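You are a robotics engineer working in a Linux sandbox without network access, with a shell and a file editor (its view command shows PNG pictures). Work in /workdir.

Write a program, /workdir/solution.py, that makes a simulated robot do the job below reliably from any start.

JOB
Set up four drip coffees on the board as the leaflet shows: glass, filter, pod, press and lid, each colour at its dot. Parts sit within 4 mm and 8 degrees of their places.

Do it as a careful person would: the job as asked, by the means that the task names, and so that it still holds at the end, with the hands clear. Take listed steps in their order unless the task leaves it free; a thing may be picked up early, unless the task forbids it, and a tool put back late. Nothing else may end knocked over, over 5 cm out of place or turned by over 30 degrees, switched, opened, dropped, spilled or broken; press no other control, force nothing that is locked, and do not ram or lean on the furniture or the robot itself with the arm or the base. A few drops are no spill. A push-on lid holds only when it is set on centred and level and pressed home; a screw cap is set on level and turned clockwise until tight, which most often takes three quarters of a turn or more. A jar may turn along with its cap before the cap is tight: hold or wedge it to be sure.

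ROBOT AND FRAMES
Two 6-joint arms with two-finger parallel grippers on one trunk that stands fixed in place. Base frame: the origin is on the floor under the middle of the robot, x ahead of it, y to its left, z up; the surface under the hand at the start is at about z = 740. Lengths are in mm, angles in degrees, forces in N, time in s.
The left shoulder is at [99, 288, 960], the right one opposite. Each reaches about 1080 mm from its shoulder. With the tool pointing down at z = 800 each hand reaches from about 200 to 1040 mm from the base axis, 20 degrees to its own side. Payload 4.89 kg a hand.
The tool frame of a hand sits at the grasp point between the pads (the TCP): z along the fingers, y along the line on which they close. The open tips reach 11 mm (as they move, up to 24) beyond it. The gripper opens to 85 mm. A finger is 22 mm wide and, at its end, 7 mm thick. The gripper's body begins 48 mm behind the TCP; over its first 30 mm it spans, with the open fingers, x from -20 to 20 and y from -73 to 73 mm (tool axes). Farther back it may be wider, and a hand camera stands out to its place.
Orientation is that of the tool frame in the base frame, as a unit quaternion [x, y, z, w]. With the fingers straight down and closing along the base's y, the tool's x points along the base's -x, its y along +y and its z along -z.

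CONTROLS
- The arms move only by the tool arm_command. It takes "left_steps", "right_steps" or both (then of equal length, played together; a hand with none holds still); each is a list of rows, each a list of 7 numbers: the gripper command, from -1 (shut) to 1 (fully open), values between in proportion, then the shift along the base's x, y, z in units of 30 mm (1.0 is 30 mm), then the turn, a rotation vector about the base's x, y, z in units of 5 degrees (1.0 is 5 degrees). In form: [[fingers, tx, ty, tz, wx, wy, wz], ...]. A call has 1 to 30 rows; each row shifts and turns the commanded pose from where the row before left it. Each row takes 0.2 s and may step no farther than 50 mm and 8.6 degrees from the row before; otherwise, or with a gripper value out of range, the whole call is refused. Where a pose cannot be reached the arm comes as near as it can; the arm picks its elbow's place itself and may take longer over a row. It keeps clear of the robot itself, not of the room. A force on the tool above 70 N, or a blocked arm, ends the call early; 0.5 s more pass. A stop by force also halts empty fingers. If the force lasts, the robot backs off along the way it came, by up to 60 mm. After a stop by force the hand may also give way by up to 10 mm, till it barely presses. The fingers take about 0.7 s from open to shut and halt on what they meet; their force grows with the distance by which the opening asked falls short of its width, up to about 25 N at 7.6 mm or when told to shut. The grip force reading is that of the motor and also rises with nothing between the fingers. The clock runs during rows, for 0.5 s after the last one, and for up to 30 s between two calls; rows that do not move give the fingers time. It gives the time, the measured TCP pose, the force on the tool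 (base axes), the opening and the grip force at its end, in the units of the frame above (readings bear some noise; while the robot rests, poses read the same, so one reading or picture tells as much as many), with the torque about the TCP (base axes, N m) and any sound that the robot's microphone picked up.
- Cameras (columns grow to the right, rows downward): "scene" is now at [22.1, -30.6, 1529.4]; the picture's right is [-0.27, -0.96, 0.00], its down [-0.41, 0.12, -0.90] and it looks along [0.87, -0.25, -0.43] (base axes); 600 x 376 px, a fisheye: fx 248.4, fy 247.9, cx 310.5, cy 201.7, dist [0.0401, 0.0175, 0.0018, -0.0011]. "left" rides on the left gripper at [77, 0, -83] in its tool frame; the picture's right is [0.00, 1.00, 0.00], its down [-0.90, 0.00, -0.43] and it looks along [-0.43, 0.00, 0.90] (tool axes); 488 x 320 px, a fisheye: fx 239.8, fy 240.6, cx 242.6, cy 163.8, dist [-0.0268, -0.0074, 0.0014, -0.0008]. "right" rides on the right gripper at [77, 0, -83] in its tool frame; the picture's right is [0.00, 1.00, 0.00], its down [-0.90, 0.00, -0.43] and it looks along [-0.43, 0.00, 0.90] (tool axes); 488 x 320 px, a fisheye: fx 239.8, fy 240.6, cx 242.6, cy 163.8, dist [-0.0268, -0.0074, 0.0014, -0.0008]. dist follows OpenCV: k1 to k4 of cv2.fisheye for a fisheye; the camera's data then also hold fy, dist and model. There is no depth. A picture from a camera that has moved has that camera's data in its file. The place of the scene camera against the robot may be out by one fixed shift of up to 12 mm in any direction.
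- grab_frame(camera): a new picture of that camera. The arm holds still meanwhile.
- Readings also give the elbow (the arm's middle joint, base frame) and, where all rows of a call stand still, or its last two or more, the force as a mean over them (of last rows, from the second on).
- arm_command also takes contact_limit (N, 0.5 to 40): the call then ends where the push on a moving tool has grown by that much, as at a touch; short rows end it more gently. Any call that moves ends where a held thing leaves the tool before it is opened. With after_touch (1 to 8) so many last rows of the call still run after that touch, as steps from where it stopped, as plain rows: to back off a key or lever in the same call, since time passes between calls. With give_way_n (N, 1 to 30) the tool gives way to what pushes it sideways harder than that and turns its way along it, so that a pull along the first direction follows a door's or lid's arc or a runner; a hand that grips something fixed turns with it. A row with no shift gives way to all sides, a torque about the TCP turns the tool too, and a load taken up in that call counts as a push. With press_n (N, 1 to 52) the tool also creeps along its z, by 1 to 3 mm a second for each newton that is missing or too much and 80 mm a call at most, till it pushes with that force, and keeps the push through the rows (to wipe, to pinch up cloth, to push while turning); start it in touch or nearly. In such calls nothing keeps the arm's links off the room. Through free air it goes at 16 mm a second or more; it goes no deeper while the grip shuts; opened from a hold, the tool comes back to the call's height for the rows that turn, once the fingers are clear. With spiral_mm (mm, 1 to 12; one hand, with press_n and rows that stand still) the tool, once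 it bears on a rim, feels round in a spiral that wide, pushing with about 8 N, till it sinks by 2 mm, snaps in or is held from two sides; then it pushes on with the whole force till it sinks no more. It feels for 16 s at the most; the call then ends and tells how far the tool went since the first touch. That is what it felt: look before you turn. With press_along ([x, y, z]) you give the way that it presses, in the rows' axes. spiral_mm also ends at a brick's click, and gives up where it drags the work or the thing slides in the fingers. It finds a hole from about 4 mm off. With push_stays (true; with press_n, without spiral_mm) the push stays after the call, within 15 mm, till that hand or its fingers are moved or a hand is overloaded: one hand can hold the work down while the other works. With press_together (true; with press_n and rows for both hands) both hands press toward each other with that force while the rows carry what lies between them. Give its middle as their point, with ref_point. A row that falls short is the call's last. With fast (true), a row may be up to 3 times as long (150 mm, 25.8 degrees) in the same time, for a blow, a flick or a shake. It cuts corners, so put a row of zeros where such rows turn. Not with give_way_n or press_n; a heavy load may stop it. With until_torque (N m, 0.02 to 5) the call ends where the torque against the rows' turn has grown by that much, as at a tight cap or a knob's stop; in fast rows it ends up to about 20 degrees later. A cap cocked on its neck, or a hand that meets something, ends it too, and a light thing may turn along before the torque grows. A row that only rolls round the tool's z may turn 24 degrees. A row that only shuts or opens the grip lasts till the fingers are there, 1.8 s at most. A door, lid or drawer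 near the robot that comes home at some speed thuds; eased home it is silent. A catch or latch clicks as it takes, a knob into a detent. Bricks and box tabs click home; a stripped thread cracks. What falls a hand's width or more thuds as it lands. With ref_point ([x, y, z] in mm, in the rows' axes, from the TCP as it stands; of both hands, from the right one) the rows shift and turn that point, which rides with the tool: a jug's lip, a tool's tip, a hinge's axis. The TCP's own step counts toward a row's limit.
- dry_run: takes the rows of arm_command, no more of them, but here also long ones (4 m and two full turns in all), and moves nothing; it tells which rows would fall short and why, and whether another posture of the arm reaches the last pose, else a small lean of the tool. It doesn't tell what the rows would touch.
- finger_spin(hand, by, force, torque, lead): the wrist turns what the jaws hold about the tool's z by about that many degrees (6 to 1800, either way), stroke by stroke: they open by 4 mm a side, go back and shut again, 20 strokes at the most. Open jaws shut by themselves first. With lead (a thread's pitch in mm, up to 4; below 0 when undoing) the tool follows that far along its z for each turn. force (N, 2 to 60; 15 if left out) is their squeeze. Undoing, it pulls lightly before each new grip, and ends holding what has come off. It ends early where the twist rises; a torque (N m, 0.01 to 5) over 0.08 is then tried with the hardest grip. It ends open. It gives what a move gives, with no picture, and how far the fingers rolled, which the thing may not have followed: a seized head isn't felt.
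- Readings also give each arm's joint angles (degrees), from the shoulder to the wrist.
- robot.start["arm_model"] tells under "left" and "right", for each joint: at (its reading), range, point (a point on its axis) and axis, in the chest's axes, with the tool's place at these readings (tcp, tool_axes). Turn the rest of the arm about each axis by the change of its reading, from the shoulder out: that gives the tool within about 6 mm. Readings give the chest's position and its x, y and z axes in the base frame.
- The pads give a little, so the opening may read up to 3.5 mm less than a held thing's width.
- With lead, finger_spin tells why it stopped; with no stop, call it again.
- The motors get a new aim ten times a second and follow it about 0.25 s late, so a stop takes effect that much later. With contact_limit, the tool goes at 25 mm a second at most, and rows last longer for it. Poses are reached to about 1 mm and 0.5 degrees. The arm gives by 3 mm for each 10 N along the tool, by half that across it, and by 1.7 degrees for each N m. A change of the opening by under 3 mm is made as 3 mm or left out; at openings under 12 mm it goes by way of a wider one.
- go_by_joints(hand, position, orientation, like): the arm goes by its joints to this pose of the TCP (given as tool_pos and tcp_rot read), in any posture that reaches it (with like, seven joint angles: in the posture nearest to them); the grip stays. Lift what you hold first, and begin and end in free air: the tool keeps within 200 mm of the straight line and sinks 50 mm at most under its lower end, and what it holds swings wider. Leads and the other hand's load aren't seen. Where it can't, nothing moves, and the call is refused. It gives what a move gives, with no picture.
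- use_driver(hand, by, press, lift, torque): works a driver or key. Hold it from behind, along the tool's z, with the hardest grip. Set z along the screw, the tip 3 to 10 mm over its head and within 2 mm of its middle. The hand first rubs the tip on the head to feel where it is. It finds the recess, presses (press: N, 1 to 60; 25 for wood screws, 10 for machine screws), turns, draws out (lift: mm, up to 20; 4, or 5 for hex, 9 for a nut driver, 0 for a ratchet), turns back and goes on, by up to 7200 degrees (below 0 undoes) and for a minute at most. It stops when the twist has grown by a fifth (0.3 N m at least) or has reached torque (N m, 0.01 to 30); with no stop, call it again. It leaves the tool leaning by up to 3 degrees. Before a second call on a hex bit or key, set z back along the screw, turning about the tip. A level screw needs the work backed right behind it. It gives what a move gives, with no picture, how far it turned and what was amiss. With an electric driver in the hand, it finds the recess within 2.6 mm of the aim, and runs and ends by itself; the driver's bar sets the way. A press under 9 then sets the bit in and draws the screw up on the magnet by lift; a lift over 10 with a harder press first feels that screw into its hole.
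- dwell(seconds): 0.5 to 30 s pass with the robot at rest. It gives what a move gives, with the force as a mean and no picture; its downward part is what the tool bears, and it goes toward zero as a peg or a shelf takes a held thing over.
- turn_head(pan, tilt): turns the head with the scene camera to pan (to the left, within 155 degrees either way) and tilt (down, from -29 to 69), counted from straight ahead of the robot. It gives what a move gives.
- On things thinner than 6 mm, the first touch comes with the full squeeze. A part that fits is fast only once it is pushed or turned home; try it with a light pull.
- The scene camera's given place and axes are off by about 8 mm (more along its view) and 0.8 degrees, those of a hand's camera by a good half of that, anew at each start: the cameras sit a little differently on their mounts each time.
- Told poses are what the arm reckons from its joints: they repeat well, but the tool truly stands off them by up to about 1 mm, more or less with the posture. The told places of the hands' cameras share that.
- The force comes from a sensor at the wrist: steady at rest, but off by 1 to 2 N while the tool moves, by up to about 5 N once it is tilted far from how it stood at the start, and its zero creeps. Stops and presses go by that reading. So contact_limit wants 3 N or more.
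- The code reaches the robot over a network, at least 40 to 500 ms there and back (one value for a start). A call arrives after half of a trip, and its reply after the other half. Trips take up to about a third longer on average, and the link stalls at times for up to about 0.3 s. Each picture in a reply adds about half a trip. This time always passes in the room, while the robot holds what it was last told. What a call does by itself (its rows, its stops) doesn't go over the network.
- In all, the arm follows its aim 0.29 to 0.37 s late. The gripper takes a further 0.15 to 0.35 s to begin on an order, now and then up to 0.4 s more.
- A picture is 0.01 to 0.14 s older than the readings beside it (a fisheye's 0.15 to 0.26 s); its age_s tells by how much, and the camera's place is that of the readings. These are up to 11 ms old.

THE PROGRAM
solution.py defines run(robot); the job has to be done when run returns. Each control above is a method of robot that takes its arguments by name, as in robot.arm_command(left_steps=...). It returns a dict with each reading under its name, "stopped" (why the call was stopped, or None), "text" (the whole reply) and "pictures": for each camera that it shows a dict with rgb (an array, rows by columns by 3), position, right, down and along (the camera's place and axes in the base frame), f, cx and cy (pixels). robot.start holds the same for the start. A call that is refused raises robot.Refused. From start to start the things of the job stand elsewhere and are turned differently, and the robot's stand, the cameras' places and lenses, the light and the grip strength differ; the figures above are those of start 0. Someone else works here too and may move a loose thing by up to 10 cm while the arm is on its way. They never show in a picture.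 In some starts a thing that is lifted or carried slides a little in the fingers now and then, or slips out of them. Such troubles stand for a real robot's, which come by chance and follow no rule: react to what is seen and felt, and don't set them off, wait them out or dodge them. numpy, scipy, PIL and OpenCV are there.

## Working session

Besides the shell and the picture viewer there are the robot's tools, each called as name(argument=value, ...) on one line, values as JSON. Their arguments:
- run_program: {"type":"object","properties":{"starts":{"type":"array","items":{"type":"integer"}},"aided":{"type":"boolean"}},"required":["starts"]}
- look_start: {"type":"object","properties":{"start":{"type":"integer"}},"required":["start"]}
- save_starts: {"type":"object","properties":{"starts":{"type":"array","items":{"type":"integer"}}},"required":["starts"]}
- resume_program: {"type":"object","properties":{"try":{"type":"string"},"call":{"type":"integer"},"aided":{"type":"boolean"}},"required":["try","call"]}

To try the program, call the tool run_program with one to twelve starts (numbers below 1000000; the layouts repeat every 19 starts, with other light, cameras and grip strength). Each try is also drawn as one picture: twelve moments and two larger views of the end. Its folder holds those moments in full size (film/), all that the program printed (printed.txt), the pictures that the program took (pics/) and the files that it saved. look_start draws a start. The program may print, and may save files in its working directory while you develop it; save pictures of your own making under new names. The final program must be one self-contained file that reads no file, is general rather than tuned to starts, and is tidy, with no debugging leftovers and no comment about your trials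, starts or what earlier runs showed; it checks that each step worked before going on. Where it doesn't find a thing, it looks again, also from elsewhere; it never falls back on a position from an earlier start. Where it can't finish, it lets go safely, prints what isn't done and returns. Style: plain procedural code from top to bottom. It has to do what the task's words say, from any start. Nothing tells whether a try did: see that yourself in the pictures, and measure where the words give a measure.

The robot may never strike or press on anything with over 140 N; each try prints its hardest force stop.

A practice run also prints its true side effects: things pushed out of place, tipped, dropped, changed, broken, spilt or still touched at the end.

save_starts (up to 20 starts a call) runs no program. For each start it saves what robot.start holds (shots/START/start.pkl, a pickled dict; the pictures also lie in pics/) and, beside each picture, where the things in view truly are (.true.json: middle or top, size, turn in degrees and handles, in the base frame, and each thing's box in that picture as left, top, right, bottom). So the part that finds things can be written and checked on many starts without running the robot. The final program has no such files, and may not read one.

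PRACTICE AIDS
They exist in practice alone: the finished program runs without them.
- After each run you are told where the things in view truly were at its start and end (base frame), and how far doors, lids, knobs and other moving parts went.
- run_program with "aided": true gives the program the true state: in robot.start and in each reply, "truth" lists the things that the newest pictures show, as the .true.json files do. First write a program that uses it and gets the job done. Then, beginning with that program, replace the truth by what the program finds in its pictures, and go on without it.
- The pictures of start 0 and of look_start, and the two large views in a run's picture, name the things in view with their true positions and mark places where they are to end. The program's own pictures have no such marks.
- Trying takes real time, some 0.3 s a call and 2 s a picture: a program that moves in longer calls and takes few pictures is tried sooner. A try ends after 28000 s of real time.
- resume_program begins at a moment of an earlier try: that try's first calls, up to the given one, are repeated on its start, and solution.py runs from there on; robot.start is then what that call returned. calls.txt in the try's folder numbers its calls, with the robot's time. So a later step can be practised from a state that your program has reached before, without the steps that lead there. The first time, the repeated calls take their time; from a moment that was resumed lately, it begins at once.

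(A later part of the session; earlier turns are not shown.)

```bash
cd /workdir && W=1500 python3 dev/summ.py runs/012_*
```

```text
012_start129 END clock 1271 cpu 135 stacks [5, 5, 5, 5] lowers 26 | T(filter 42>-48 c61), ex#128:filter 103@616,222 s0.84, 
  DROP filter #128, surv, ex#156:filter 103@615,222 s0.78, T(filter -42>48 c16), ex#234:filter 0@653,266 s0.96, T(pod 42>-42 c58), ex#294:pod 90@523,262 s0.67, T(pod 29>-54 c84), ex#322:pod 0@517,266 s0.96, 
  DROP pod #322, surv, ex#350:pod 0@518,266 s0.96, T(press 48>-48 c64), ex#451:press 122@537,-280 s0.62, 
  DROP press #451, surv, ex#479:press 122@537,-280 s0.62, T(press -36>36 c25), ex#538:press 0@661,-504 s0.66, T(lid 48>-54 c67), fail take lid #558, 
  DROP lid #558, surv
012_start130 END clock 1579 cpu 164 stacks [5, 5, 5, 5] lowers 30 | T(pod 42>-42 c58), ex#222:pod 180@618,333 s0.62, 
  DROP pod #222, surv, ex#250:pod 90@620,333 s0.58, fail take pod #259, surv, ex#286:pod 0@701,340 s0.98, T(pod 30>-30 c8), ex#350:pod 180@544,385 s0.92, T(pod -48>42 c68), ex#374:pod 90@548,394 s0.70, T(pod 30>-30 c6), ex#400:pod 180@542,391 s0.93, T(pod -48>42 c68), ex#424:pod 90@528,396 s0.71, T(pod -30>30 c6), ex#448:pod 0@532,388 s0.97, T(press 48>-48 c64), ex#511:press 122@536,-62 s0.55, 
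  DROP press #511, surv, ex#539:press 122@537,-62 s0.52, T(press -36>36 c21), ex#600:press 0@538,379 s0.67, T(lid 48>-54 c69), ex#681:lid 139@863,108 s0.94, 
  DROP lid #681, surv, ex#710:lid 139@863,108 s0.91, T(lid -48>42 c24), ex#754:lid 0@761,420 s0.94
012_start131 END clock 2179 cpu 252 stacks [5, 5, 5, 5] lowers 44 | T(glass 42>-42 c59), ex#93:glass 88@847,219 s0.77, T(glass -42>42 c61), ex#114:glass 180@821,243 s0.83, 
  DROP glass #114, surv, ex#141:glass 180@822,244 s0.83, T(glass -48>42 c68), ex#183:glass 88@838,228 s0.76, T(glass -42>42 c12), ex#206:glass 0@859,210 s0.79, T(filter -42>48 c61), ex#246:filter 103@709,-374 s0.70, 
  DROP filter #246, surv, ex#274:filter 103@709,-373 s0.78, T(filter 42>-48 c16), ex#353:filter 0@743,-414 s0.94, T(pod 42>-42 c59), ex#396:pod 90@599,3 s0.66, 
  DROP pod #396, surv, ex#424:pod 90@599,3 s0.63, T(pod -30>30 c10), ex#510:pod 180@594,223 s0.91, T(pod -48>42 c68), ex#534:pod 90@610,231 s0.66, T(pod 30>-30 c6), ex#560:pod 180@600,229 s0.91, T(pod -48>42 c68), ex#584:pod 90@611,230 s0.66, T(pod 30>-30 c6), ex#610:pod 180@603,230 s0.90, T(pod -48>42 c68), ex#634:pod 90@610,229 s0.71, T(pod 30>-30 c6), ex#660:pod 180@600,229 s0.92, T(pod -48>42 c68), ex#684:pod 90@610,230 s0.69, T(pod 30>-30 c6), ex#710:pod 180@601,230 s0.90, T(pod -48>42 c68), ex#734:pod 90@591,229 s0.66, T(pod -30>30 c6), ex#758:pod 0@594,231 s0.96, T(press 48>-48 c64), ex#820:press 122@572,-118 s0.52, 
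  DROP press #820, surv, ex#848:press 122@572,-118 s0.46, T(press -36>36 c19), ex#908:press 0@585,218 s0.60, T(press 48>-48 c63), ex#932:press 122@590,221 s0.77, 
  DROP press #932, surv, ex#960:press 122@590,221 s0.78, T(press -36>36 c12), ex#984:press 0@579,232 s0.71, T(lid 48>-54 c67), ex#1062:lid 139@603,-428 s0.82, 
  DROP lid #1062, surv, ex#1090:lid 139@603,-427 s0.85, T(lid 
012_start132 END clock 2008 cpu 231 stacks [5, 5, 5, 5] lowers 38 | fail take glass #37, surv, ex#64:glass 0@820,331 s0.81, T(glass 42>-42 c60), ex#105:glass 88@754,-326 s0.79, 
  DROP glass #105, surv, ex#133:glass 88@754,-326 s0.79, T(glass -42>42 c13), ex#190:glass 0@757,-250 s0.79, T(glass 42>-42 c59), ex#213:glass 88@730,-242 s0.82, T(glass -29>54 c74), ex#235:glass 180@759,-263 s0.79, 
  DROP glass #235, surv, ex#262:glass 180@759,-263 s0.81, T(glass -54>36 c69), ex#287:glass 88@748,-209 s0.81, T(glass -42>42 c12), ex#308:glass 0@757,-250 s0.79, T(pod 42>-42 c58), ex#420:pod 90@504,60 s0.71, T(pod 48>-36 c66), ex#448:pod 0@501,68 s0.97, 
  DROP pod #448, surv, ex#476:pod 0@501,68 s0.97, T(pod 42>-42 c58), ex#540:pod 90@489,47 s0.71, 
  DROP pod #540, surv, ex#568:pod 90@489,47 s0.73, T(pod 30>-30 c13), ex#613:pod 180@500,390 s0.94, T(pod -48>42 c68), ex#637:pod 90@509,389 s0.70, T(pod 30>-30 c5), ex#663:pod 180@503,388 s0.93, T(pod -48>42 c68), ex#687:pod 90@509,389 s0.72, T(pod 30>-30 c6), ex#713:pod 180@499,390 s0.93, T(pod -48>42 c68), ex#739:pod 90@490,386 s0.69, T(pod -30>30 c6), ex#763:pod 0@495,387 s0.96, T(pod 42>-42 c58), ex#787:pod 90@523,377 s0.68, 
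  DROP pod #787, surv, ex#815:pod 90@504,371 s0.67, T(pod -30>30 c6), ex#839:pod 0@494,385 s0.97
012_start133 END clock 2008 cpu 362 stacks [5, 5, 5, 5] lowers 34 | T(glass 36>-48 c65), ex#76:glass 88@867,-156 s0.74, 
  DROP glass #76, surv, ex#104:glass 88@867,-156 s0.76, T(glass -42>42 c26), ex#162:glass 0@898,210 s0.71, T(filter -48>42 c61), ex#202:none!, 
  DROP filter #202, surv, ex#230:filter 103@800,-310 s0.85, T(filter 36>-54 c18), ex#309:filter 0@838,-278 s0.97, T(filter -48>42 c62), ex#332:filter 103@823,-303 s0.75, T(filter -18>54 c63), ex#356:filter 180@795,-284 s0.86, 
  DROP filter #356, surv, ex#384:none!, ex#392:none!, ex#420:filter 180@804,-338 s0.87, T(filter 36>-42 c63), ex#443:filter 103@855,-298 s0.78, T(filter 36>-54 c19), ex#467:filter 0@839,-274 s0.96, 
  SLIP put pod #515, fail put pod #516, surv, ex#543:pod 0@580,198 s0.96, T(press 48>-48 c64), ex#626:press 122@599,-41 s0.70, 
  DROP press #626, surv, ex#654:press 122@598,-41 s0.70, T(press -36>36 c21), ex#732:press 0@586,385 s0.58, T(lid 48>-54 c68), ex#774:lid 139@614,-315 s0.87, 
  DROP lid #774, surv, ex#802:lid 139@614,-315 s0.87, T(lid -48>42 c17), ex#882:lid 139@596,-344 s0.58, T(lid -48>42 c17), ex#904:lid 139@621,-363 s0.83, T(lid 42>-48 c18), fail take lid #907, surv, ex#935:lid 139@620,-362 s0.80, T(lid 42>-48 c18), fail take lid #939, surv, ex#967:lid 139@619,-363 s0.80, T(lid 42>-48 c18), fail take lid #971, surv, ex#999:lid 139@620,-363 s0.82, T(lid 42>-48 c18), ex#1025:lid 0@637,-364 s0.97, T(lid 48>-54 c68), fail take lid #1038, 
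  DROP lid #1038, surv, ex#1065:lid 0@636,-364 s0.97
012_start134 END clock 1832 cpu 250 stacks [5, 5, 5, 5] lowers 33 | T(glass -42>42 c59), 
  SLIP set_down glass #106, 
  DROP glass #107, surv, ex#133:glass 88@882,421 s0.74, T(glass -48>42 c56), ex#156:glass 0@941,-131 s0.63, fail take filter #176, surv, ex#203:filter 0@938,304 s0.96, 
  SLIP put filter #212, fail put filter #213, surv, ex#236:filter 103@1009,301 s0.90, T(filter 30>30 c61), ex#314:filter 103@864,359 s0.81, T(filter -48>48 c15), 
  SLIP set_down filter #325, surv, ex#352:filter 103@935,307 s0.80, T(filter 18>18 c57), ex#376:filter 103@860,357 s0.82, T(filter -48>48 c16), ex#400:filter 0@857,388 s0.96, T(pod 42>-42 c58), ex#481:pod 90@657,152 s0.67, 
  DROP pod #481, surv, ex#509:pod 90@657,152 s0.68, T(pod 30>-30 c10), ex#554:pod 180@681,348 s0.95, T(pod -48>42 c68), ex#578:pod 90@671,369 s0.64, T(pod -30>30 c6), ex#606:pod 0@673,349 s0.97, T(press 48>-48 c64), ex#685:press 122@664,-172 s0.59, 
  DROP press #685, surv, ex#713:press 122@664,-173 s0.64, T(press -30>42 c19), ex#757:press 8@880,-378 s0.52, 
  SLIP put press #766, fail put press #767, surv, ex#794:press 0@880,-377 s0.57
012_start135 END clock 1516 cpu 189 stacks [5, 5, 5, 5] lowers 28 | fail take filter #149, surv, ex#176:filter 0@818,-383 s0.95, T(pod 42>-42 c58), ex#238:pod 90@520,221 s0.70, 
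  DROP pod #238, surv, ex#266:pod 90@504,212 s0.67, T(pod -30>30 c10), ex#348:pod 0@553,428 s0.97, T(pod 42>-42 c58), ex#372:pod 90@596,464 s0.68, 
  DROP pod #372, surv, ex#400:pod 90@577,460 s0.70, T(pod -30>30 c6), ex#426:pod 0@575,488 s0.98, T(press 48>-48 c64), ex#472:press 122@559,-138 s0.71, 
  DROP press #472, surv, ex#500:press 122@559,-139 s0.59, T(press -36>36 c20), ex#578:press 0@905,-229 s0.86, T(lid 48>-54 c69), ex#638:lid 139@870,-86 s0.88, 
  DROP lid #638, surv, ex#666:lid 139@870,-86 s0.86, T(lid -48>42 c22), ex#728:lid 0@902,-293 s0.96
012_start136 END clock 2408 cpu 499 stacks [5, 5, 5, 5] lowers 30 | fail take glass #60, surv, ex#86:glass 0@864,214 s0.74, 
  SLIP put glass #96, fail put glass #97, surv, ex#124:glass 88@841,-570 s0.80, T(glass 29>-54 c27), ex#181:glass 0@840,-472 s0.77, T(filter -42>48 c61), ex#258:none!, 
  DROP filter #258, surv, ex#286:filter 0@738,-480 s0.95, T(pod 42>-42 c58), ex#386:pod 90@576,49 s0.73, T(pod -53>30 c76), ex#412:pod 0@542,60 s0.97, 
  DROP pod #412, surv, ex#440:pod 0@542,59 s0.97, T(pod -42>42 c58), ex#484:pod 90@587,164 s0.67, 
  DROP pod #484, surv, ex#512:pod 90@605,159 s0.68, T(pod 30>-30 c7), ex#539:pod 0@522,228 s0.97, T(press 48>-48 c64), ex#621:press 122@550,-46 s0.59, 
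  DROP press #621, surv, ex#649:press 122@550,-46 s0.57, T(press -36>36 c18), ex#691:press 0@509,220 s0.71, T(lid -54>48 c73), ex#735:lid 139@810,-169 s0.86, 
  DROP lid #735, surv, ex#763:lid 139@810,-170 s0.86, T(lid 36>-54 c42), fail take lid #821, surv, ex#849:lid 139@810,-169 s0.86, T(lid 36>-54 c43), fail take lid #853, surv, ex#881:lid 139@810,-169 s0.88, T(lid 36>-54 c47), fail take lid #885, surv, ex#913:lid 139@810,-170 s0.87, T(lid 36>-54 c53), fail take lid #917, surv, ex#944:lid 139@810,-169 s0.88, T(lid 36>-54 c44), fail take lid #948, surv, ex#976:lid 139@809,-170 s0.86, T(lid 6>6 c62), fail take lid #980, surv, ex#1008:lid 139@809,-170 s0.85, T(lid 36>-54 c61), fail take lid #1012, surv, ex#1040:lid 139@809,-169 s0.87, T(lid 36>-54 c53), fail take lid #1044, surv, ex#1072:lid 139@810,-169 s0.89, T(lid 36>-54 c53), fail take lid #1076, surv, ex
```

```bash
cd /workdir && cat dev/build.sh && wc -l src/*.py && cat src/a_head.py src/b_motion.py
```

```text
#!/bin/bash
cd /workdir; cat src/*.py > solution.py
if [ "$1" != final ]; then cat dev/tracer.py >> solution.py; fi
if [ "$1" = drop ]; then cat dev/drop.py >> solution.py; fi
if [ "$1" = mess ]; then python3 - >> solution.py <<'F'
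s=open('/workdir/src/f_plan.py').read(); b=s[s.index('def best_turn'):s.index('def next_turn')]
print(open('/workdir/dev/mess.py').read().replace('@@BEST_TURN@@',b))
F
fi
python3 -m py_compile solution.py && wc -l solution.py
   82 src/a_head.py
  116 src/b_motion.py
  150 src/c_pictures.py
  127 src/d_board.py
  395 src/e_parts.py
  240 src/f_plan.py
  384 src/g_job.py
 1494 total
"""Set up four drip coffees: glasses, filters, pods, presses and lids, in the leaflet's order.

Lengths are in mm and angles in degrees, in the robot's base frame, unless noted.
"""
import itertools

import cv2
import numpy as np
from scipy.ndimage import gaussian_filter1d, maximum_filter
from scipy.optimize import least_squares, linear_sum_assignment
from scipy.spatial import Delaunay
from scipy.spatial.transform import Rotation, Slerp

HANDS = {"left": 1, "right": -1}
UP = np.array([0.0, 0.0, 1.0])
TABLE_Z, TABLE_AREA = 740.0, ((380.0, -750.0), (1150.0, 750.0))
CAMERA_AT = np.array([77.0, 0.0, -83.0])
CAMERA_ALONG = np.array([-0.43, 0.0, 0.90])
SHOULDER = np.array([60.0, 420.0, 960.0])
WRIST_BEHIND, WRIST_ASIDE, WRIST_LINK = 242.0, 134.0, 100.0
MOST_STRETCH, MOST_ROLL = 805.0, 166.0

BOARD_TOP, BOARD_MIDDLE, BOARD_HALF = 18.5, -8.0, (58.0, 203.0)
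RING_PITCH, RING_RADIUS, RING_TOP = 98.0, 32.45, 30.0
DOT_AHEAD, DOT_RADIUS = 52.1, 10.4
LEAFLET_HALF, LEAFLET_RIDGE, LEAFLET_LEAN = 207.0, 133.0, 25.0

MOST_ROUNDS, MOST_SETBACKS = 80, 12
STEPS = ("glass", "filter", "pod", "press", "lid")
HUES = {"red": 355.0, "yellow": 42.0, "green": 140.0, "blue": 218.0}

# Each part is round. Its body is made of cones (lower radius, upper radius, bottom, top), the widest first.
BODIES = {
    "glass": [(27.5, 29.8, 0.0, 85.4)],
    "filter": [(40.6, 40.6, 7.0, 8.3), (26.0, 26.0, 0.0, 7.0), (28.0, 28.0, 8.3, 62.7)],
    "pod": [(24.0, 24.0, 0.0, 19.0)],
    "press": [(24.3, 24.3, 0.0, 5.0), (5.8, 5.8, 20.0, 34.3)],
    "lid": [(29.7, 29.7, 7.0, 9.5), (25.0, 25.0, 0.0, 7.0), (7.4, 7.4, 14.0, 28.4)],
}
# Seen upright from above, its outline is made of (radius, height, points of that circle, kind of edge).
OUTLINES = {
    "glass": [(28.9, 85.4, "all", "light line"), (27.5, 1.5, "near", "fall")]
             + [(27.5 + 0.03 * z, z, "sides", "fall") for z in (10.0, 20.0, 30.0, 40.0, 50.0, 60.0)],
    "filter": [(40.55, 8.3, "all", "step"), (28.05, 62.7, "far", "step"), (26.95, 62.9, "near", "step")]
              + [(28.0, z, "sides", "step") for z in (30.0, 40.0, 50.0)],
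    "pod": [(12.7, 19.3, "all", "step"), (5.5, 19.1, "all", "step"), (24.0, 4.0, "near", "step"),
            (22.8, 18.0, "far", "step")],
    "press": [(24.25, 5.0, "all", "step"), (4.95, 34.3, "all", "step"), (5.8, 27.0, "sides", "step"),
              (19.25, 5.0, "all", "holes"), (12.8, 5.0, "all", "holes")],
    "lid": [(29.7, 9.0, "all", "step"), (7.5, 14.5, "near", "step"), (7.3, 28.3, "far", "step"),
            (7.5, 21.0, "sides", "step")],
}
# The tilts at which it can come to rest after a fall.
RESTS = {"glass": (88.4, 180.0), "filter": (103.0, 180.0), "pod": (90.0, 180.0), "press": (122.0,), "lid": (138.5,)}
# How well a picture has to match that outline for the part to count as seen.
LEAST_MATCH = {"glass": 0.42, "filter": 0.55, "pod": 0.5, "press": 0.4, "lid": 0.55}
# Heights of its foot over the table: where it meets the rim of the part below, and where it comes to rest.
ENTRIES = {"glass": 30.0, "filter": 103.3, "pod": 158.0, "press": 158.0, "lid": 158.0}
SEATS = {"glass": 18.1, "filter": 96.1, "pod": 105.0, "press": 123.1, "lid": 151.5}
# How it is held: the width there, the height of the fingertips over its foot, how far from the tips
# its axis crosses the pads, the openings to come with and to let go with, and the most the hand may lean.
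GRIPS = {
    "glass": dict(width=59.2, tips=52.0, inset=15.0, come=82.0, leave=74.0, lean=36),
    "filter": dict(width=55.8, tips=30.0, inset=15.0, come=78.0, leave=70.0, lean=36),
    "pod": dict(width=48.3, tips=7.0, inset=4.0, come=68.0, leave=60.0, lean=24),
    "press": dict(width=11.9, tips=19.0, inset=6.5, come=40.0, leave=19.0, lean=18),
    "lid": dict(width=15.0, tips=14.0, inset=6.0, come=42.0, leave=30.0, lean=30),
}
# A fallen part is held across its axis: the height over its foot and the width there,
# for a hand that comes from its top and for one that comes from its foot.
SIDE_GRIPS = {
    "glass": ((55.0, 58.5), (30.0, 57.0)),
    "filter": ((40.0, 55.8), (7.6, 81.2)),
    "pod": ((10.0, 47.5), (3.5, 47.8)),
    "press": ((2.5, 48.5), (2.5, 48.5)),
    "lid": ((8.0, 59.4), (8.0, 59.4)),
}
# The greatest tilt from which it settles upright when it is let go on the table.
SAFE_TILTS = {"glass": 8.0, "filter": 18.0, "pod": 45.0, "press": 50.0, "lid": 54.0}

arms = {}
world = {}


# ---------------------------------------------------------------- moving the arms

def about_z(angle):
    return Rotation.from_euler("z", angle, degrees=True).as_matrix()


def tool_axes(yaw, lean=0.0):
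    """Fingers down and jaws level; the camera trails the heading yaw, the tips lean towards it."""
    return about_z(yaw) @ Rotation.from_euler("y", 180.0 - lean, degrees=True).as_matrix()


def tip_reach(opening):
    """How far the fingertips stand beyond the TCP at this opening."""
    return np.sqrt(57.15 ** 2 - (opening / 2 - 5.0) ** 2) - 32.0


def posture(hand, points, axes):
    """For tool poses: the arm's heading, its stretch, its last joint's roll and the places of the joints before that."""
    side = HANDS[hand]
    shoulder = SHOULDER * (1, side, 1)
    wrist = points - WRIST_BEHIND * axes[..., 2] - shoulder
    aside = np.arcsin(WRIST_ASIDE / np.maximum(np.hypot(wrist[..., 0], wrist[..., 1]), WRIST_ASIDE))
    heading = np.arctan2(wrist[..., 1], wrist[..., 0]) + side * aside
    across = np.stack([-np.sin(heading), np.cos(heading), 0 * heading], -1)
    link = np.cross(axes[..., 2], across)
    link /= np.linalg.norm(link, axis=-1, keepdims=True)
    joints = np.stack([wrist - WRIST_LINK * link + share * side * WRIST_ASIDE * across for share in (0, 0.5, 1)], -2)
    roll = np.arctan2(-(axes[..., 1] * link).sum(-1), -(axes[..., 0] * link).sum(-1))
    return np.degrees(heading), np.linalg.norm(joints[..., 2, :], axis=-1), np.degrees(roll), joints + shoulder


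def within_reach(hand, points, axes, most=MOST_STRETCH):
    """The points, drawn in towards the shoulder where the arm is too short for them."""
    heading, stretch, _, _ = posture(hand, points, axes)
    inwards = -np.stack([np.cos(np.radians(heading)), np.sin(np.radians(heading)), 0 * heading], -1)
    return points + inwards * 1.1 * np.maximum(stretch - most, 0.0)[..., None]


def wound_yaw(hand, point, axes):
    """The tool's yaw, counted the way round that the last joint can take."""
    heading, _, roll, _ = posture(hand, point, axes)
    return heading + roll + (np.degrees(np.arctan2(-axes[0, 1], axes[1, 1])) - heading - roll + 180) % 360 - 180


def route(hand, point, axes, step):
    """Poses on the way from the arm's present aim, itself included, to this pose: straight, as far as the arm reaches."""
    def poses(shares):
        frames = about_z(np.interp(shares, (0, 1), yaws)[:, None]) @ Slerp((0, 1), tilts)(shares).as_matrix()
        return within_reach(hand, start + np.outer(shares, point - start), frames, most), frames

    start, start_axes = arms[hand]["aim"]
    most = max(posture(hand, start, start_axes)[1], posture(hand, point, axes)[1], MOST_STRETCH)
    yaws = wound_yaw(hand, start, start_axes), wound_yaw(hand, point, axes)
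    tilts = Rotation.from_matrix([about_z(-yaws[0]) @ start_axes, about_z(-yaws[1]) @ axes])
    turn = abs(yaws[1] - yaws[0]) + np.degrees((tilts[0].inv() * tilts[1]).magnitude())
    length = 100.0 * np.linalg.norm(np.diff(poses(np.linspace(0.0, 1.0, 101))[0], axis=0), axis=1).max()
    return poses(np.linspace(0.0, 1.0, int(max(length / step, turn / 8.0)) + 2))


def rows_to(hand, point, axes, step):
    points, frames = route(hand, point, axes, step)
    turns = Rotation.from_matrix(frames[1:] @ frames[:-1].transpose(0, 2, 1)).as_rotvec(degrees=True)
    fingers = np.full(len(turns), arms[hand]["asked"] / 42.5 - 1.0)
    return np.column_stack([fingers, np.diff(points, axis=0) / 30.0, turns / 5.0]).tolist()


def note(reply):
    """Keep the readings of a reply."""
    for hand, arm in arms.items():
        arm["at"] = np.array(reply[hand + "_tool_pos"], float)
        arm["axes"] = Rotation.from_quat(reply[hand + "_tcp_rot"]).as_matrix()
        arm["opening"] = float(reply[hand + "_opening"])


def move(robot, goals, step=45.0, **options):
    """Go straight to goals, {hand: (point, axes)}; tells whether the hands got there without a stop."""
    rows = {hand: rows_to(hand, *goal, step) for hand, goal in goals.items()}
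    length = max(len(r) for r in rows.values())
    for r in rows.values():
        r += [[r[0][0]] + [0.0] * 6] * (length - len(r))
    for first in range(0, length, 30):
        reply = robot.arm_command(**{hand + "_steps": r[first:first + 30] for hand, r in rows.items()}, **options)
        note(reply)
        if reply["stopped"]:
            break
    arrived = True
    for hand, (point, axes) in goals.items():
        arm = arms[hand]
        there = np.linalg.norm(arm["at"] - point) < 6.0 and np.trace(axes.T @ arm["axes"]) > 2.997
        there = there and not reply["stopped"]
        arm["aim"] = (point, axes) if there else (arm["at"], arm["axes"])
        arrived = arrived and there
    return arrived


def rise(robot, hand, by):
    point, axes = arms[hand]["aim"]
    return move(robot, {hand: (within_reach(hand, point + by * UP, axes), axes)}, step=20.0)


def feel_to(robot, hand, point, axes, limit=6.0, step=5.0):
    """Go slowly to a pose, but stop at a touch; tells whether the hand got there untouched."""
    return move(robot, {hand: (point, axes)}, step=step, contact_limit=limit)


def set_fingers(robot, hand, opening):
    arms[hand]["asked"] = opening
    note(robot.arm_command(**{hand + "_steps": [[opening / 42.5 - 1.0] + [0.0] * 6]}))


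def camera_pose(place, yaw, lean):
    """The tool pose that puts the hand's camera at place."""
    axes = tool_axes(yaw, lean)
    return np.asarray(place, float) - axes @ CAMERA_AT, axes
```

```bash
cd /workdir && cat src/c_pictures.py src/d_board.py
```

```text
# ---------------------------------------------------------------- pictures

LINE_COLOURS = {"dark line": (-0.4, -0.4, -0.2), "grey line": (-0.5, 0.0, 1.0), "light line": (0.3, 0.4, 0.3),
                "holes": (-0.9, -1.2, -0.9)}


def project(view, points):
    """Pixel (column, row) of points, by the fisheye model."""
    q = (np.asarray(points) - view["origin"]) @ view["frame"].T
    radius = np.hypot(q[..., 0], q[..., 1]) + 1e-6
    angle = np.minimum(np.arctan2(radius, q[..., 2]), 1.5)
    k, a2 = view["dist"], angle * angle
    scale = angle * (1 + a2 * (k[0] + a2 * (k[1] + a2 * (k[2] + a2 * k[3])))) / radius
    return np.stack([view["cx"] + view["f"] * scale * q[..., 0], view["cy"] + view["fy"] * scale * q[..., 1]], -1)


def sample(image, pixels, smooth=cv2.INTER_LINEAR):
    grid = pixels.reshape(-1, pixels.shape[-2], 2).astype(np.float32)
    return cv2.remap(image, grid, None, smooth).reshape(pixels.shape[:-1] + image.shape[2:])


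def is_clear(view, pixels):
    return sample(view["clear"], pixels) > 0.99


def mounted(view, mount):
    """The view with its camera shifted and turned by the mount's error (mm, radians)."""
    told = np.array([view["right"], view["down"], view["along"]], float)
    frame = Rotation.from_rotvec(mount[3:]).as_matrix().T @ told
    return dict(view, origin=view["position"] + mount[:3] @ told, frame=frame)


def finger_blocks(opening):
    """Corners of convex blocks that enclose the two fingers, in the tool's frame."""
    face, tip = opening / 2, tip_reach(opening)
    pad = [(11.5, face, tip), (11.5, face + 7, tip), (11.5, face, tip - 39), (11.5, face + 8, tip - 39)]
    back = [(8, face + 7, tip - 4), (8, face + 15, tip - 22), (8, face + 16, tip - 39), (8, face + 7, tip - 39)]
    link = [(14, face + 1, tip - 41), (14, face + 30, tip - 45), (16, 55, -75), (16, 5, -80)]
    return [np.array([(sx * x, sy * y, z) for x, y, z in block for sx in (-1, 1)], float)
            for block in (pad, back, link) for sy in (-1, 1)]


def without(view, blocks, margin=2):
    """The view with the pixels behind these convex blocks marked as not clear."""
    hidden = np.zeros(view["clear"].shape, np.uint8)
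    for corners in blocks:
        hull = cv2.convexHull(np.round(project(view, corners)).astype(np.int32))
        cv2.fillConvexPoly(hidden, hull, 1)
    hidden = cv2.dilate(hidden, np.ones((2 * margin + 1, 2 * margin + 1), np.uint8))
    return dict(view, clear=view["clear"] * (hidden == 0))


def edge_directions(image):
    """Cosine and sine of twice the direction in which edges run at each pixel, near zero where there is none."""
    image = cv2.GaussianBlur(image, (0, 0), 0.7)
    gx, gy = cv2.Sobel(image, -1, 1, 0, scale=0.125), cv2.Sobel(image, -1, 0, 1, scale=0.125)
    xx, yy, xy = (cv2.GaussianBlur((a * b).sum(2), (0, 0), 0.6) for a, b in ((gx, gx), (gy, gy), (gx, gy)))
    return np.dstack([yy - xx, -2 * xy]) / (xx + yy + 1e-4)[..., None]


def prepared(view):
    """The view with its camera's mount corrected, and the fingers and the lens's edge masked."""
    view = mounted(view, arms[view["hand"]]["mount"])
    rows, columns = np.indices(view["rgb"].shape[:2])
    inside = np.hypot(columns - view["cx"], rows - view["cy"]) < 0.97 * view["f"]
    inside[:3], inside[-3:] = False, False
    view["clear"] = inside.astype(np.float32)
    view["log"] = np.log(view["rgb"].astype(np.float32) + 20.0)
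    view["edges"] = edge_directions(view["log"])
    return without(view, [view["tool"] + b @ view["axes"].T for b in finger_blocks(view["opening"])], 4)


def look(robot, hand):
    arm = arms[hand]
    picture = robot.grab_frame(camera=hand)["pictures"][hand]
    return prepared(dict(picture, hand=hand, tool=arm["at"], axes=arm["axes"], opening=arm["opening"]))


def ground_grid(low, high, cell):
    """Points (x, y) of a grid, with x along its rows and y along its columns."""
    xs, ys = (np.arange(low[i], high[i], cell, dtype=np.float32) for i in (0, 1))
    return np.stack(np.meshgrid(xs, ys, indexing="ij"), -1)


def plane_pixels(view, grid, z):
    return project(view, np.dstack([grid, np.full(grid.shape[:2], z, np.float32)]))


def peaks(score, grid, spacing, least):
    """Local maxima of a score over a grid as (score, point), the best first."""
    size = int(spacing / (grid[1, 0, 0] - grid[0, 0, 0])) * 2 + 1
    found = np.argwhere((score == maximum_filter(score, size)) & (score > least))
    return sorted(((float(score[i, j]), grid[i, j].astype(float)) for i, j in found), key=lambda p: -p[0])


def edge_response(profiles, look_for, zoom):
    """How strongly the sought edge shows along colour profiles that run outwards, a quarter pixel a sample."""
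    if look_for == "step":
        return 3.0 * np.linalg.norm(gaussian_filter1d(profiles, 3.2, axis=1, order=1), axis=2)
    if look_for == "fall":
        return -12.0 * gaussian_filter1d(profiles.mean(2), 4.0, axis=1, order=1)
    line = profiles @ np.float32(LINE_COLOURS[look_for])
    return 2.0 * (gaussian_filter1d(line, 3.6 * zoom, axis=1) - gaussian_filter1d(line, 8.0 * zoom, axis=1))


def seek_edges(view, points, tangents, look_for, reach):
    """Search across the projected curve; gives the pixels found, their normals and their weights."""
    pixels = project(view, points)
    along = project(view, points + 0.5 * tangents) - project(view, points - 0.5 * tangents)
    zoom = max(1.0, np.linalg.norm(along, axis=1).mean() / 1.3)
    along /= np.linalg.norm(along, axis=1)[:, None] + 1e-9
    normals = np.stack([-along[:, 1], along[:, 0]], 1)
    offsets = np.arange(-reach - 8.0, reach + 8.01, 0.25)
    across = pixels[:, None] + offsets[None, :, None] * normals[:, None]
    profiles = np.mean([sample(view["log"], across + side * along[:, None], cv2.INTER_CUBIC) for side in (-1, 0, 1)], 0)
    response = edge_response(profiles, look_for, zoom)
    crest = (response >= np.roll(response, 1, 1)) & (response > np.roll(response, -1, 1)) & (abs(offsets) <= reach)
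    liking = np.where(crest, response / (abs(response) + 0.1) * np.exp(-0.5 * (offsets / reach) ** 2), 0.0)
    index, best = np.arange(len(pixels)), np.clip(liking.argmax(1), 1, len(offsets) - 2)
    before, top, after = (response[index, best + i] for i in (-1, 0, 1))
    fine = np.clip(0.5 * (before - after) / np.minimum(before - 2 * top + after, -1e-9), -1, 1)
    found = pixels + (offsets[best] + 0.25 * fine)[:, None] * normals
    strength = np.maximum(top, 0.0) * (liking.max(1) > 0) * is_clear(view, found) * is_clear(view, pixels)
    return found, normals, strength / (strength + 0.02)


def fit_curves(curves, start, prior, reaches):
    """Fit parameters so that curves(parameters), a list of (view, points, tangents, look_for), lie on edges.

    Gives the parameters and how well the points in sight then lie on edges (0 to 1).
    """
    def misses(v):
        pixels = np.concatenate([project(view, points) for view, points, _, _ in curves(v)])
        return ((pixels - found) * normals).sum(1)

    def residuals(v):
        return np.concatenate([misses(v) * weights, prior(v)])

    values = np.array(start, float)
    for reach in reaches:
        found, normals, strength = map(np.concatenate, zip(*[seek_edges(*curve, reach) for curve in curves(values)]))
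        for _ in range(3):
            weights = strength / np.hypot(1.0, misses(values) * 3.0 / reach)
            base = residuals(values)
            slopes = np.stack([(residuals(values + step) - base) / 1e-3 for step in np.eye(len(values)) * 1e-3], 1)
            values = values - np.linalg.lstsq(slopes, base, rcond=None)[0]
    in_view = sum(is_clear(view, project(view, points)).sum() for view, points, _, _ in curves(values))
    return values, (strength * np.exp(-0.5 * (misses(values) / 0.8) ** 2)).sum() / max(in_view, 0.3 * len(strength))


# ---------------------------------------------------------------- the board and the cameras' mounts

def board_axes(board):
    """Unit vectors from the dots towards the rings, and along the row of rings."""
    c, s = np.cos(board[2]), np.sin(board[2])
    return np.array([c, s]), np.array([-s, c])


def ring_centres(board):
    return board[:2] + np.outer((np.arange(4) - 1.5) * RING_PITCH, board_axes(board)[1])


def dot_centres(board):
    return ring_centres(board) - DOT_AHEAD * board_axes(board)[0]


def circles(centres, z, radius, count):
    """Points and tangents of level circles."""
    angle = np.arange(count) * 2 * np.pi / count
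    out = np.stack([np.cos(angle), np.sin(angle), 0 * angle], 1)
    points = np.concatenate([np.append(centre, z) + radius * out for centre in centres])
    return points, np.tile(np.cross(UP, out), (len(centres), 1))


def board_curves(view, board, rings=True):
    curves = [(view, *circles(dot_centres(board), TABLE_Z + BOARD_TOP, DOT_RADIUS, 20), "dark line")]
    if rings:
        curves.append((view, *circles(ring_centres(board), TABLE_Z + RING_TOP, RING_RADIUS, 32), "grey line"))
    return curves


def circle_score(view, grid, z, radius):
    """For each grid point: how well the edges on the plane z follow a circle around it (-1 to 1)."""
    cell = grid[1, 0, 0] - grid[0, 0, 0]
    pixels = plane_pixels(view, grid, z)
    image = cv2.GaussianBlur(sample(view["log"], pixels), (0, 0), 0.8)
    gx, gy = np.gradient(image, axis=0), np.gradient(image, axis=1)
    scale = is_clear(view, pixels) / ((gx * gx + gy * gy).sum(2) + 0.001)
    half = int(radius / cell) + 4
    dx, dy = np.mgrid[-half:half + 1, -half:half + 1] * cell
    band = np.exp(-0.5 * ((np.hypot(dx, dy) - radius) / 2.0) ** 2)
    angle = 2 * np.arctan2(dy, dx)
    return sum(cv2.filter2D((field * scale).astype(np.float32), -1, band * wave / band.sum(),
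                            borderType=cv2.BORDER_CONSTANT)
               for field, wave in (((gx * gx - gy * gy).sum(2), np.cos(angle)), (2 * (gx * gy).sum(2), np.sin(angle))))


def spot_board(view):
    """Rough board pose (x, y, turn in radians) in one view, with its score."""
    cell, low = 2.0, view["origin"][:2] - (200.0, 450.0)
    grid = ground_grid(low, low + (600.0, 900.0), cell)
    dots = circle_score(view, grid, TABLE_Z + BOARD_TOP, DOT_RADIUS)
    rings = circle_score(view, grid, TABLE_Z + RING_TOP, RING_RADIUS)
    best = (0.0, None)
    for (_, dot), turn, index in itertools.product(peaks(dots, grid, 30.0, 0.3)[:10], range(-60, 61), range(4)):
        board = np.array([0.0, 0.0, np.radians(turn)])
        board[:2] = dot - dot_centres(board)[index]
        score = (sample(dots, (dot_centres(board) - low)[:, ::-1] / cell).mean()
                 + sample(rings, (ring_centres(board) - low)[:, ::-1] / cell).mean()) / 2
        if score > best[0]:
            best = (score, board)
    return best


def board_marks(board):
    """The middles of the four dots and of the four rings' tops."""
    return np.column_stack([np.vstack([dot_centres(board), ring_centres(board)]),
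                            TABLE_Z + np.repeat([BOARD_TOP, RING_TOP], 4)])


def spot_marks(view, board):
    """The pixels at which the board's marks show, given its rough pose, and how sure each of them is."""
    pixels, sure = [], []
    for mark, radius in zip(board_marks(board), np.repeat([DOT_RADIUS, RING_RADIUS], 4)):
        grid = ground_grid(mark[:2] - 70.0, mark[:2] + 70.0, 1.0)
        score = circle_score(view, grid, mark[2], radius) * (np.linalg.norm(grid - mark[:2], axis=2) < 30.0)
        pixels.append(project(view, np.append(grid[np.unravel_index(score.argmax(), score.shape)], mark[2])))
        sure.append(score.max() > 0.55)
    return np.array(pixels), np.array(sure)


def fit_mount(views, board):
    """Fit the board's pose and one camera's mount error; also gives the quality of the fit."""
    def prior(v):
        return np.concatenate([v[3:6] / 10.0, v[6:] / 0.02])

    def misses(v):
        return np.concatenate([((project(mounted(view, v[3:]), board_marks(v[:3])) - pixels)[sure]).ravel()
                               for view, (pixels, sure) in zip(views, marks)] + [2.0 * prior(v)])

    def curves(v):
        return [curve for view in views for curve in board_curves(mounted(view, v[3:]), v[:3])]

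    marks = [spot_marks(view, board) for view in views]
    rough = least_squares(misses, [*board, 0, 0, 0, 0, 0, 0], loss="soft_l1", x_scale="jac").x
    values, quality = fit_curves(curves, rough, prior, (3, 3, 2, 2))
    return values[:3], values[3:], quality


def fit_board(views, board):
    """Fit the board's pose to calibrated views; also gives the quality of the fit."""
    def curves(v):
        return [curve for view in views for curve in board_curves(view, v)]

    return fit_curves(curves, board, lambda v: (v - board) / (4.0, 4.0, 0.002), (4, 3, 2))


def find_leaflet(views, board):
    """The pose (x, y, turn in radians) of the middle of the white leaflet's foot, which stands behind the board."""
    cell, low = 3.0, board[:2] + (60.0, -480.0)
    grid = ground_grid(low, low + (400.0, 960.0), cell)
    total, count = np.zeros(grid.shape[:2], np.float32), np.full(grid.shape[:2], 1e-3, np.float32)
    for view in views:
        pixels = plane_pixels(view, grid, TABLE_Z + 2.0)
        near = is_clear(view, pixels) & (np.linalg.norm(grid - view["origin"][:2], axis=2) < 550.0)
        total += near * np.float32(sample(view["log"], pixels).min(2) - np.log(arms[view["hand"]]["table"].min() + 20.0))
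        count += near
    light, best = np.clip(total / count, 0.0, 0.3), (-1.0, None)
    for turn in np.radians(np.arange(-25.0, 25.0, 0.5)):
        places = board[:2] + (grid - board[:2]) @ np.array(board_axes((0.0, 0.0, turn)))
        turned = sample(light, (places - low)[..., ::-1] / cell)
        score = cv2.blur(turned[4:] - turned[:-4], (int(2 * LEAFLET_HALF / cell), 3), borderType=cv2.BORDER_CONSTANT)
        if score.max() > best[0]:
            best = (score.max(), np.append(places[2:-2][np.unravel_index(score.argmax(), score.shape)], turn))
    return best[1]
```

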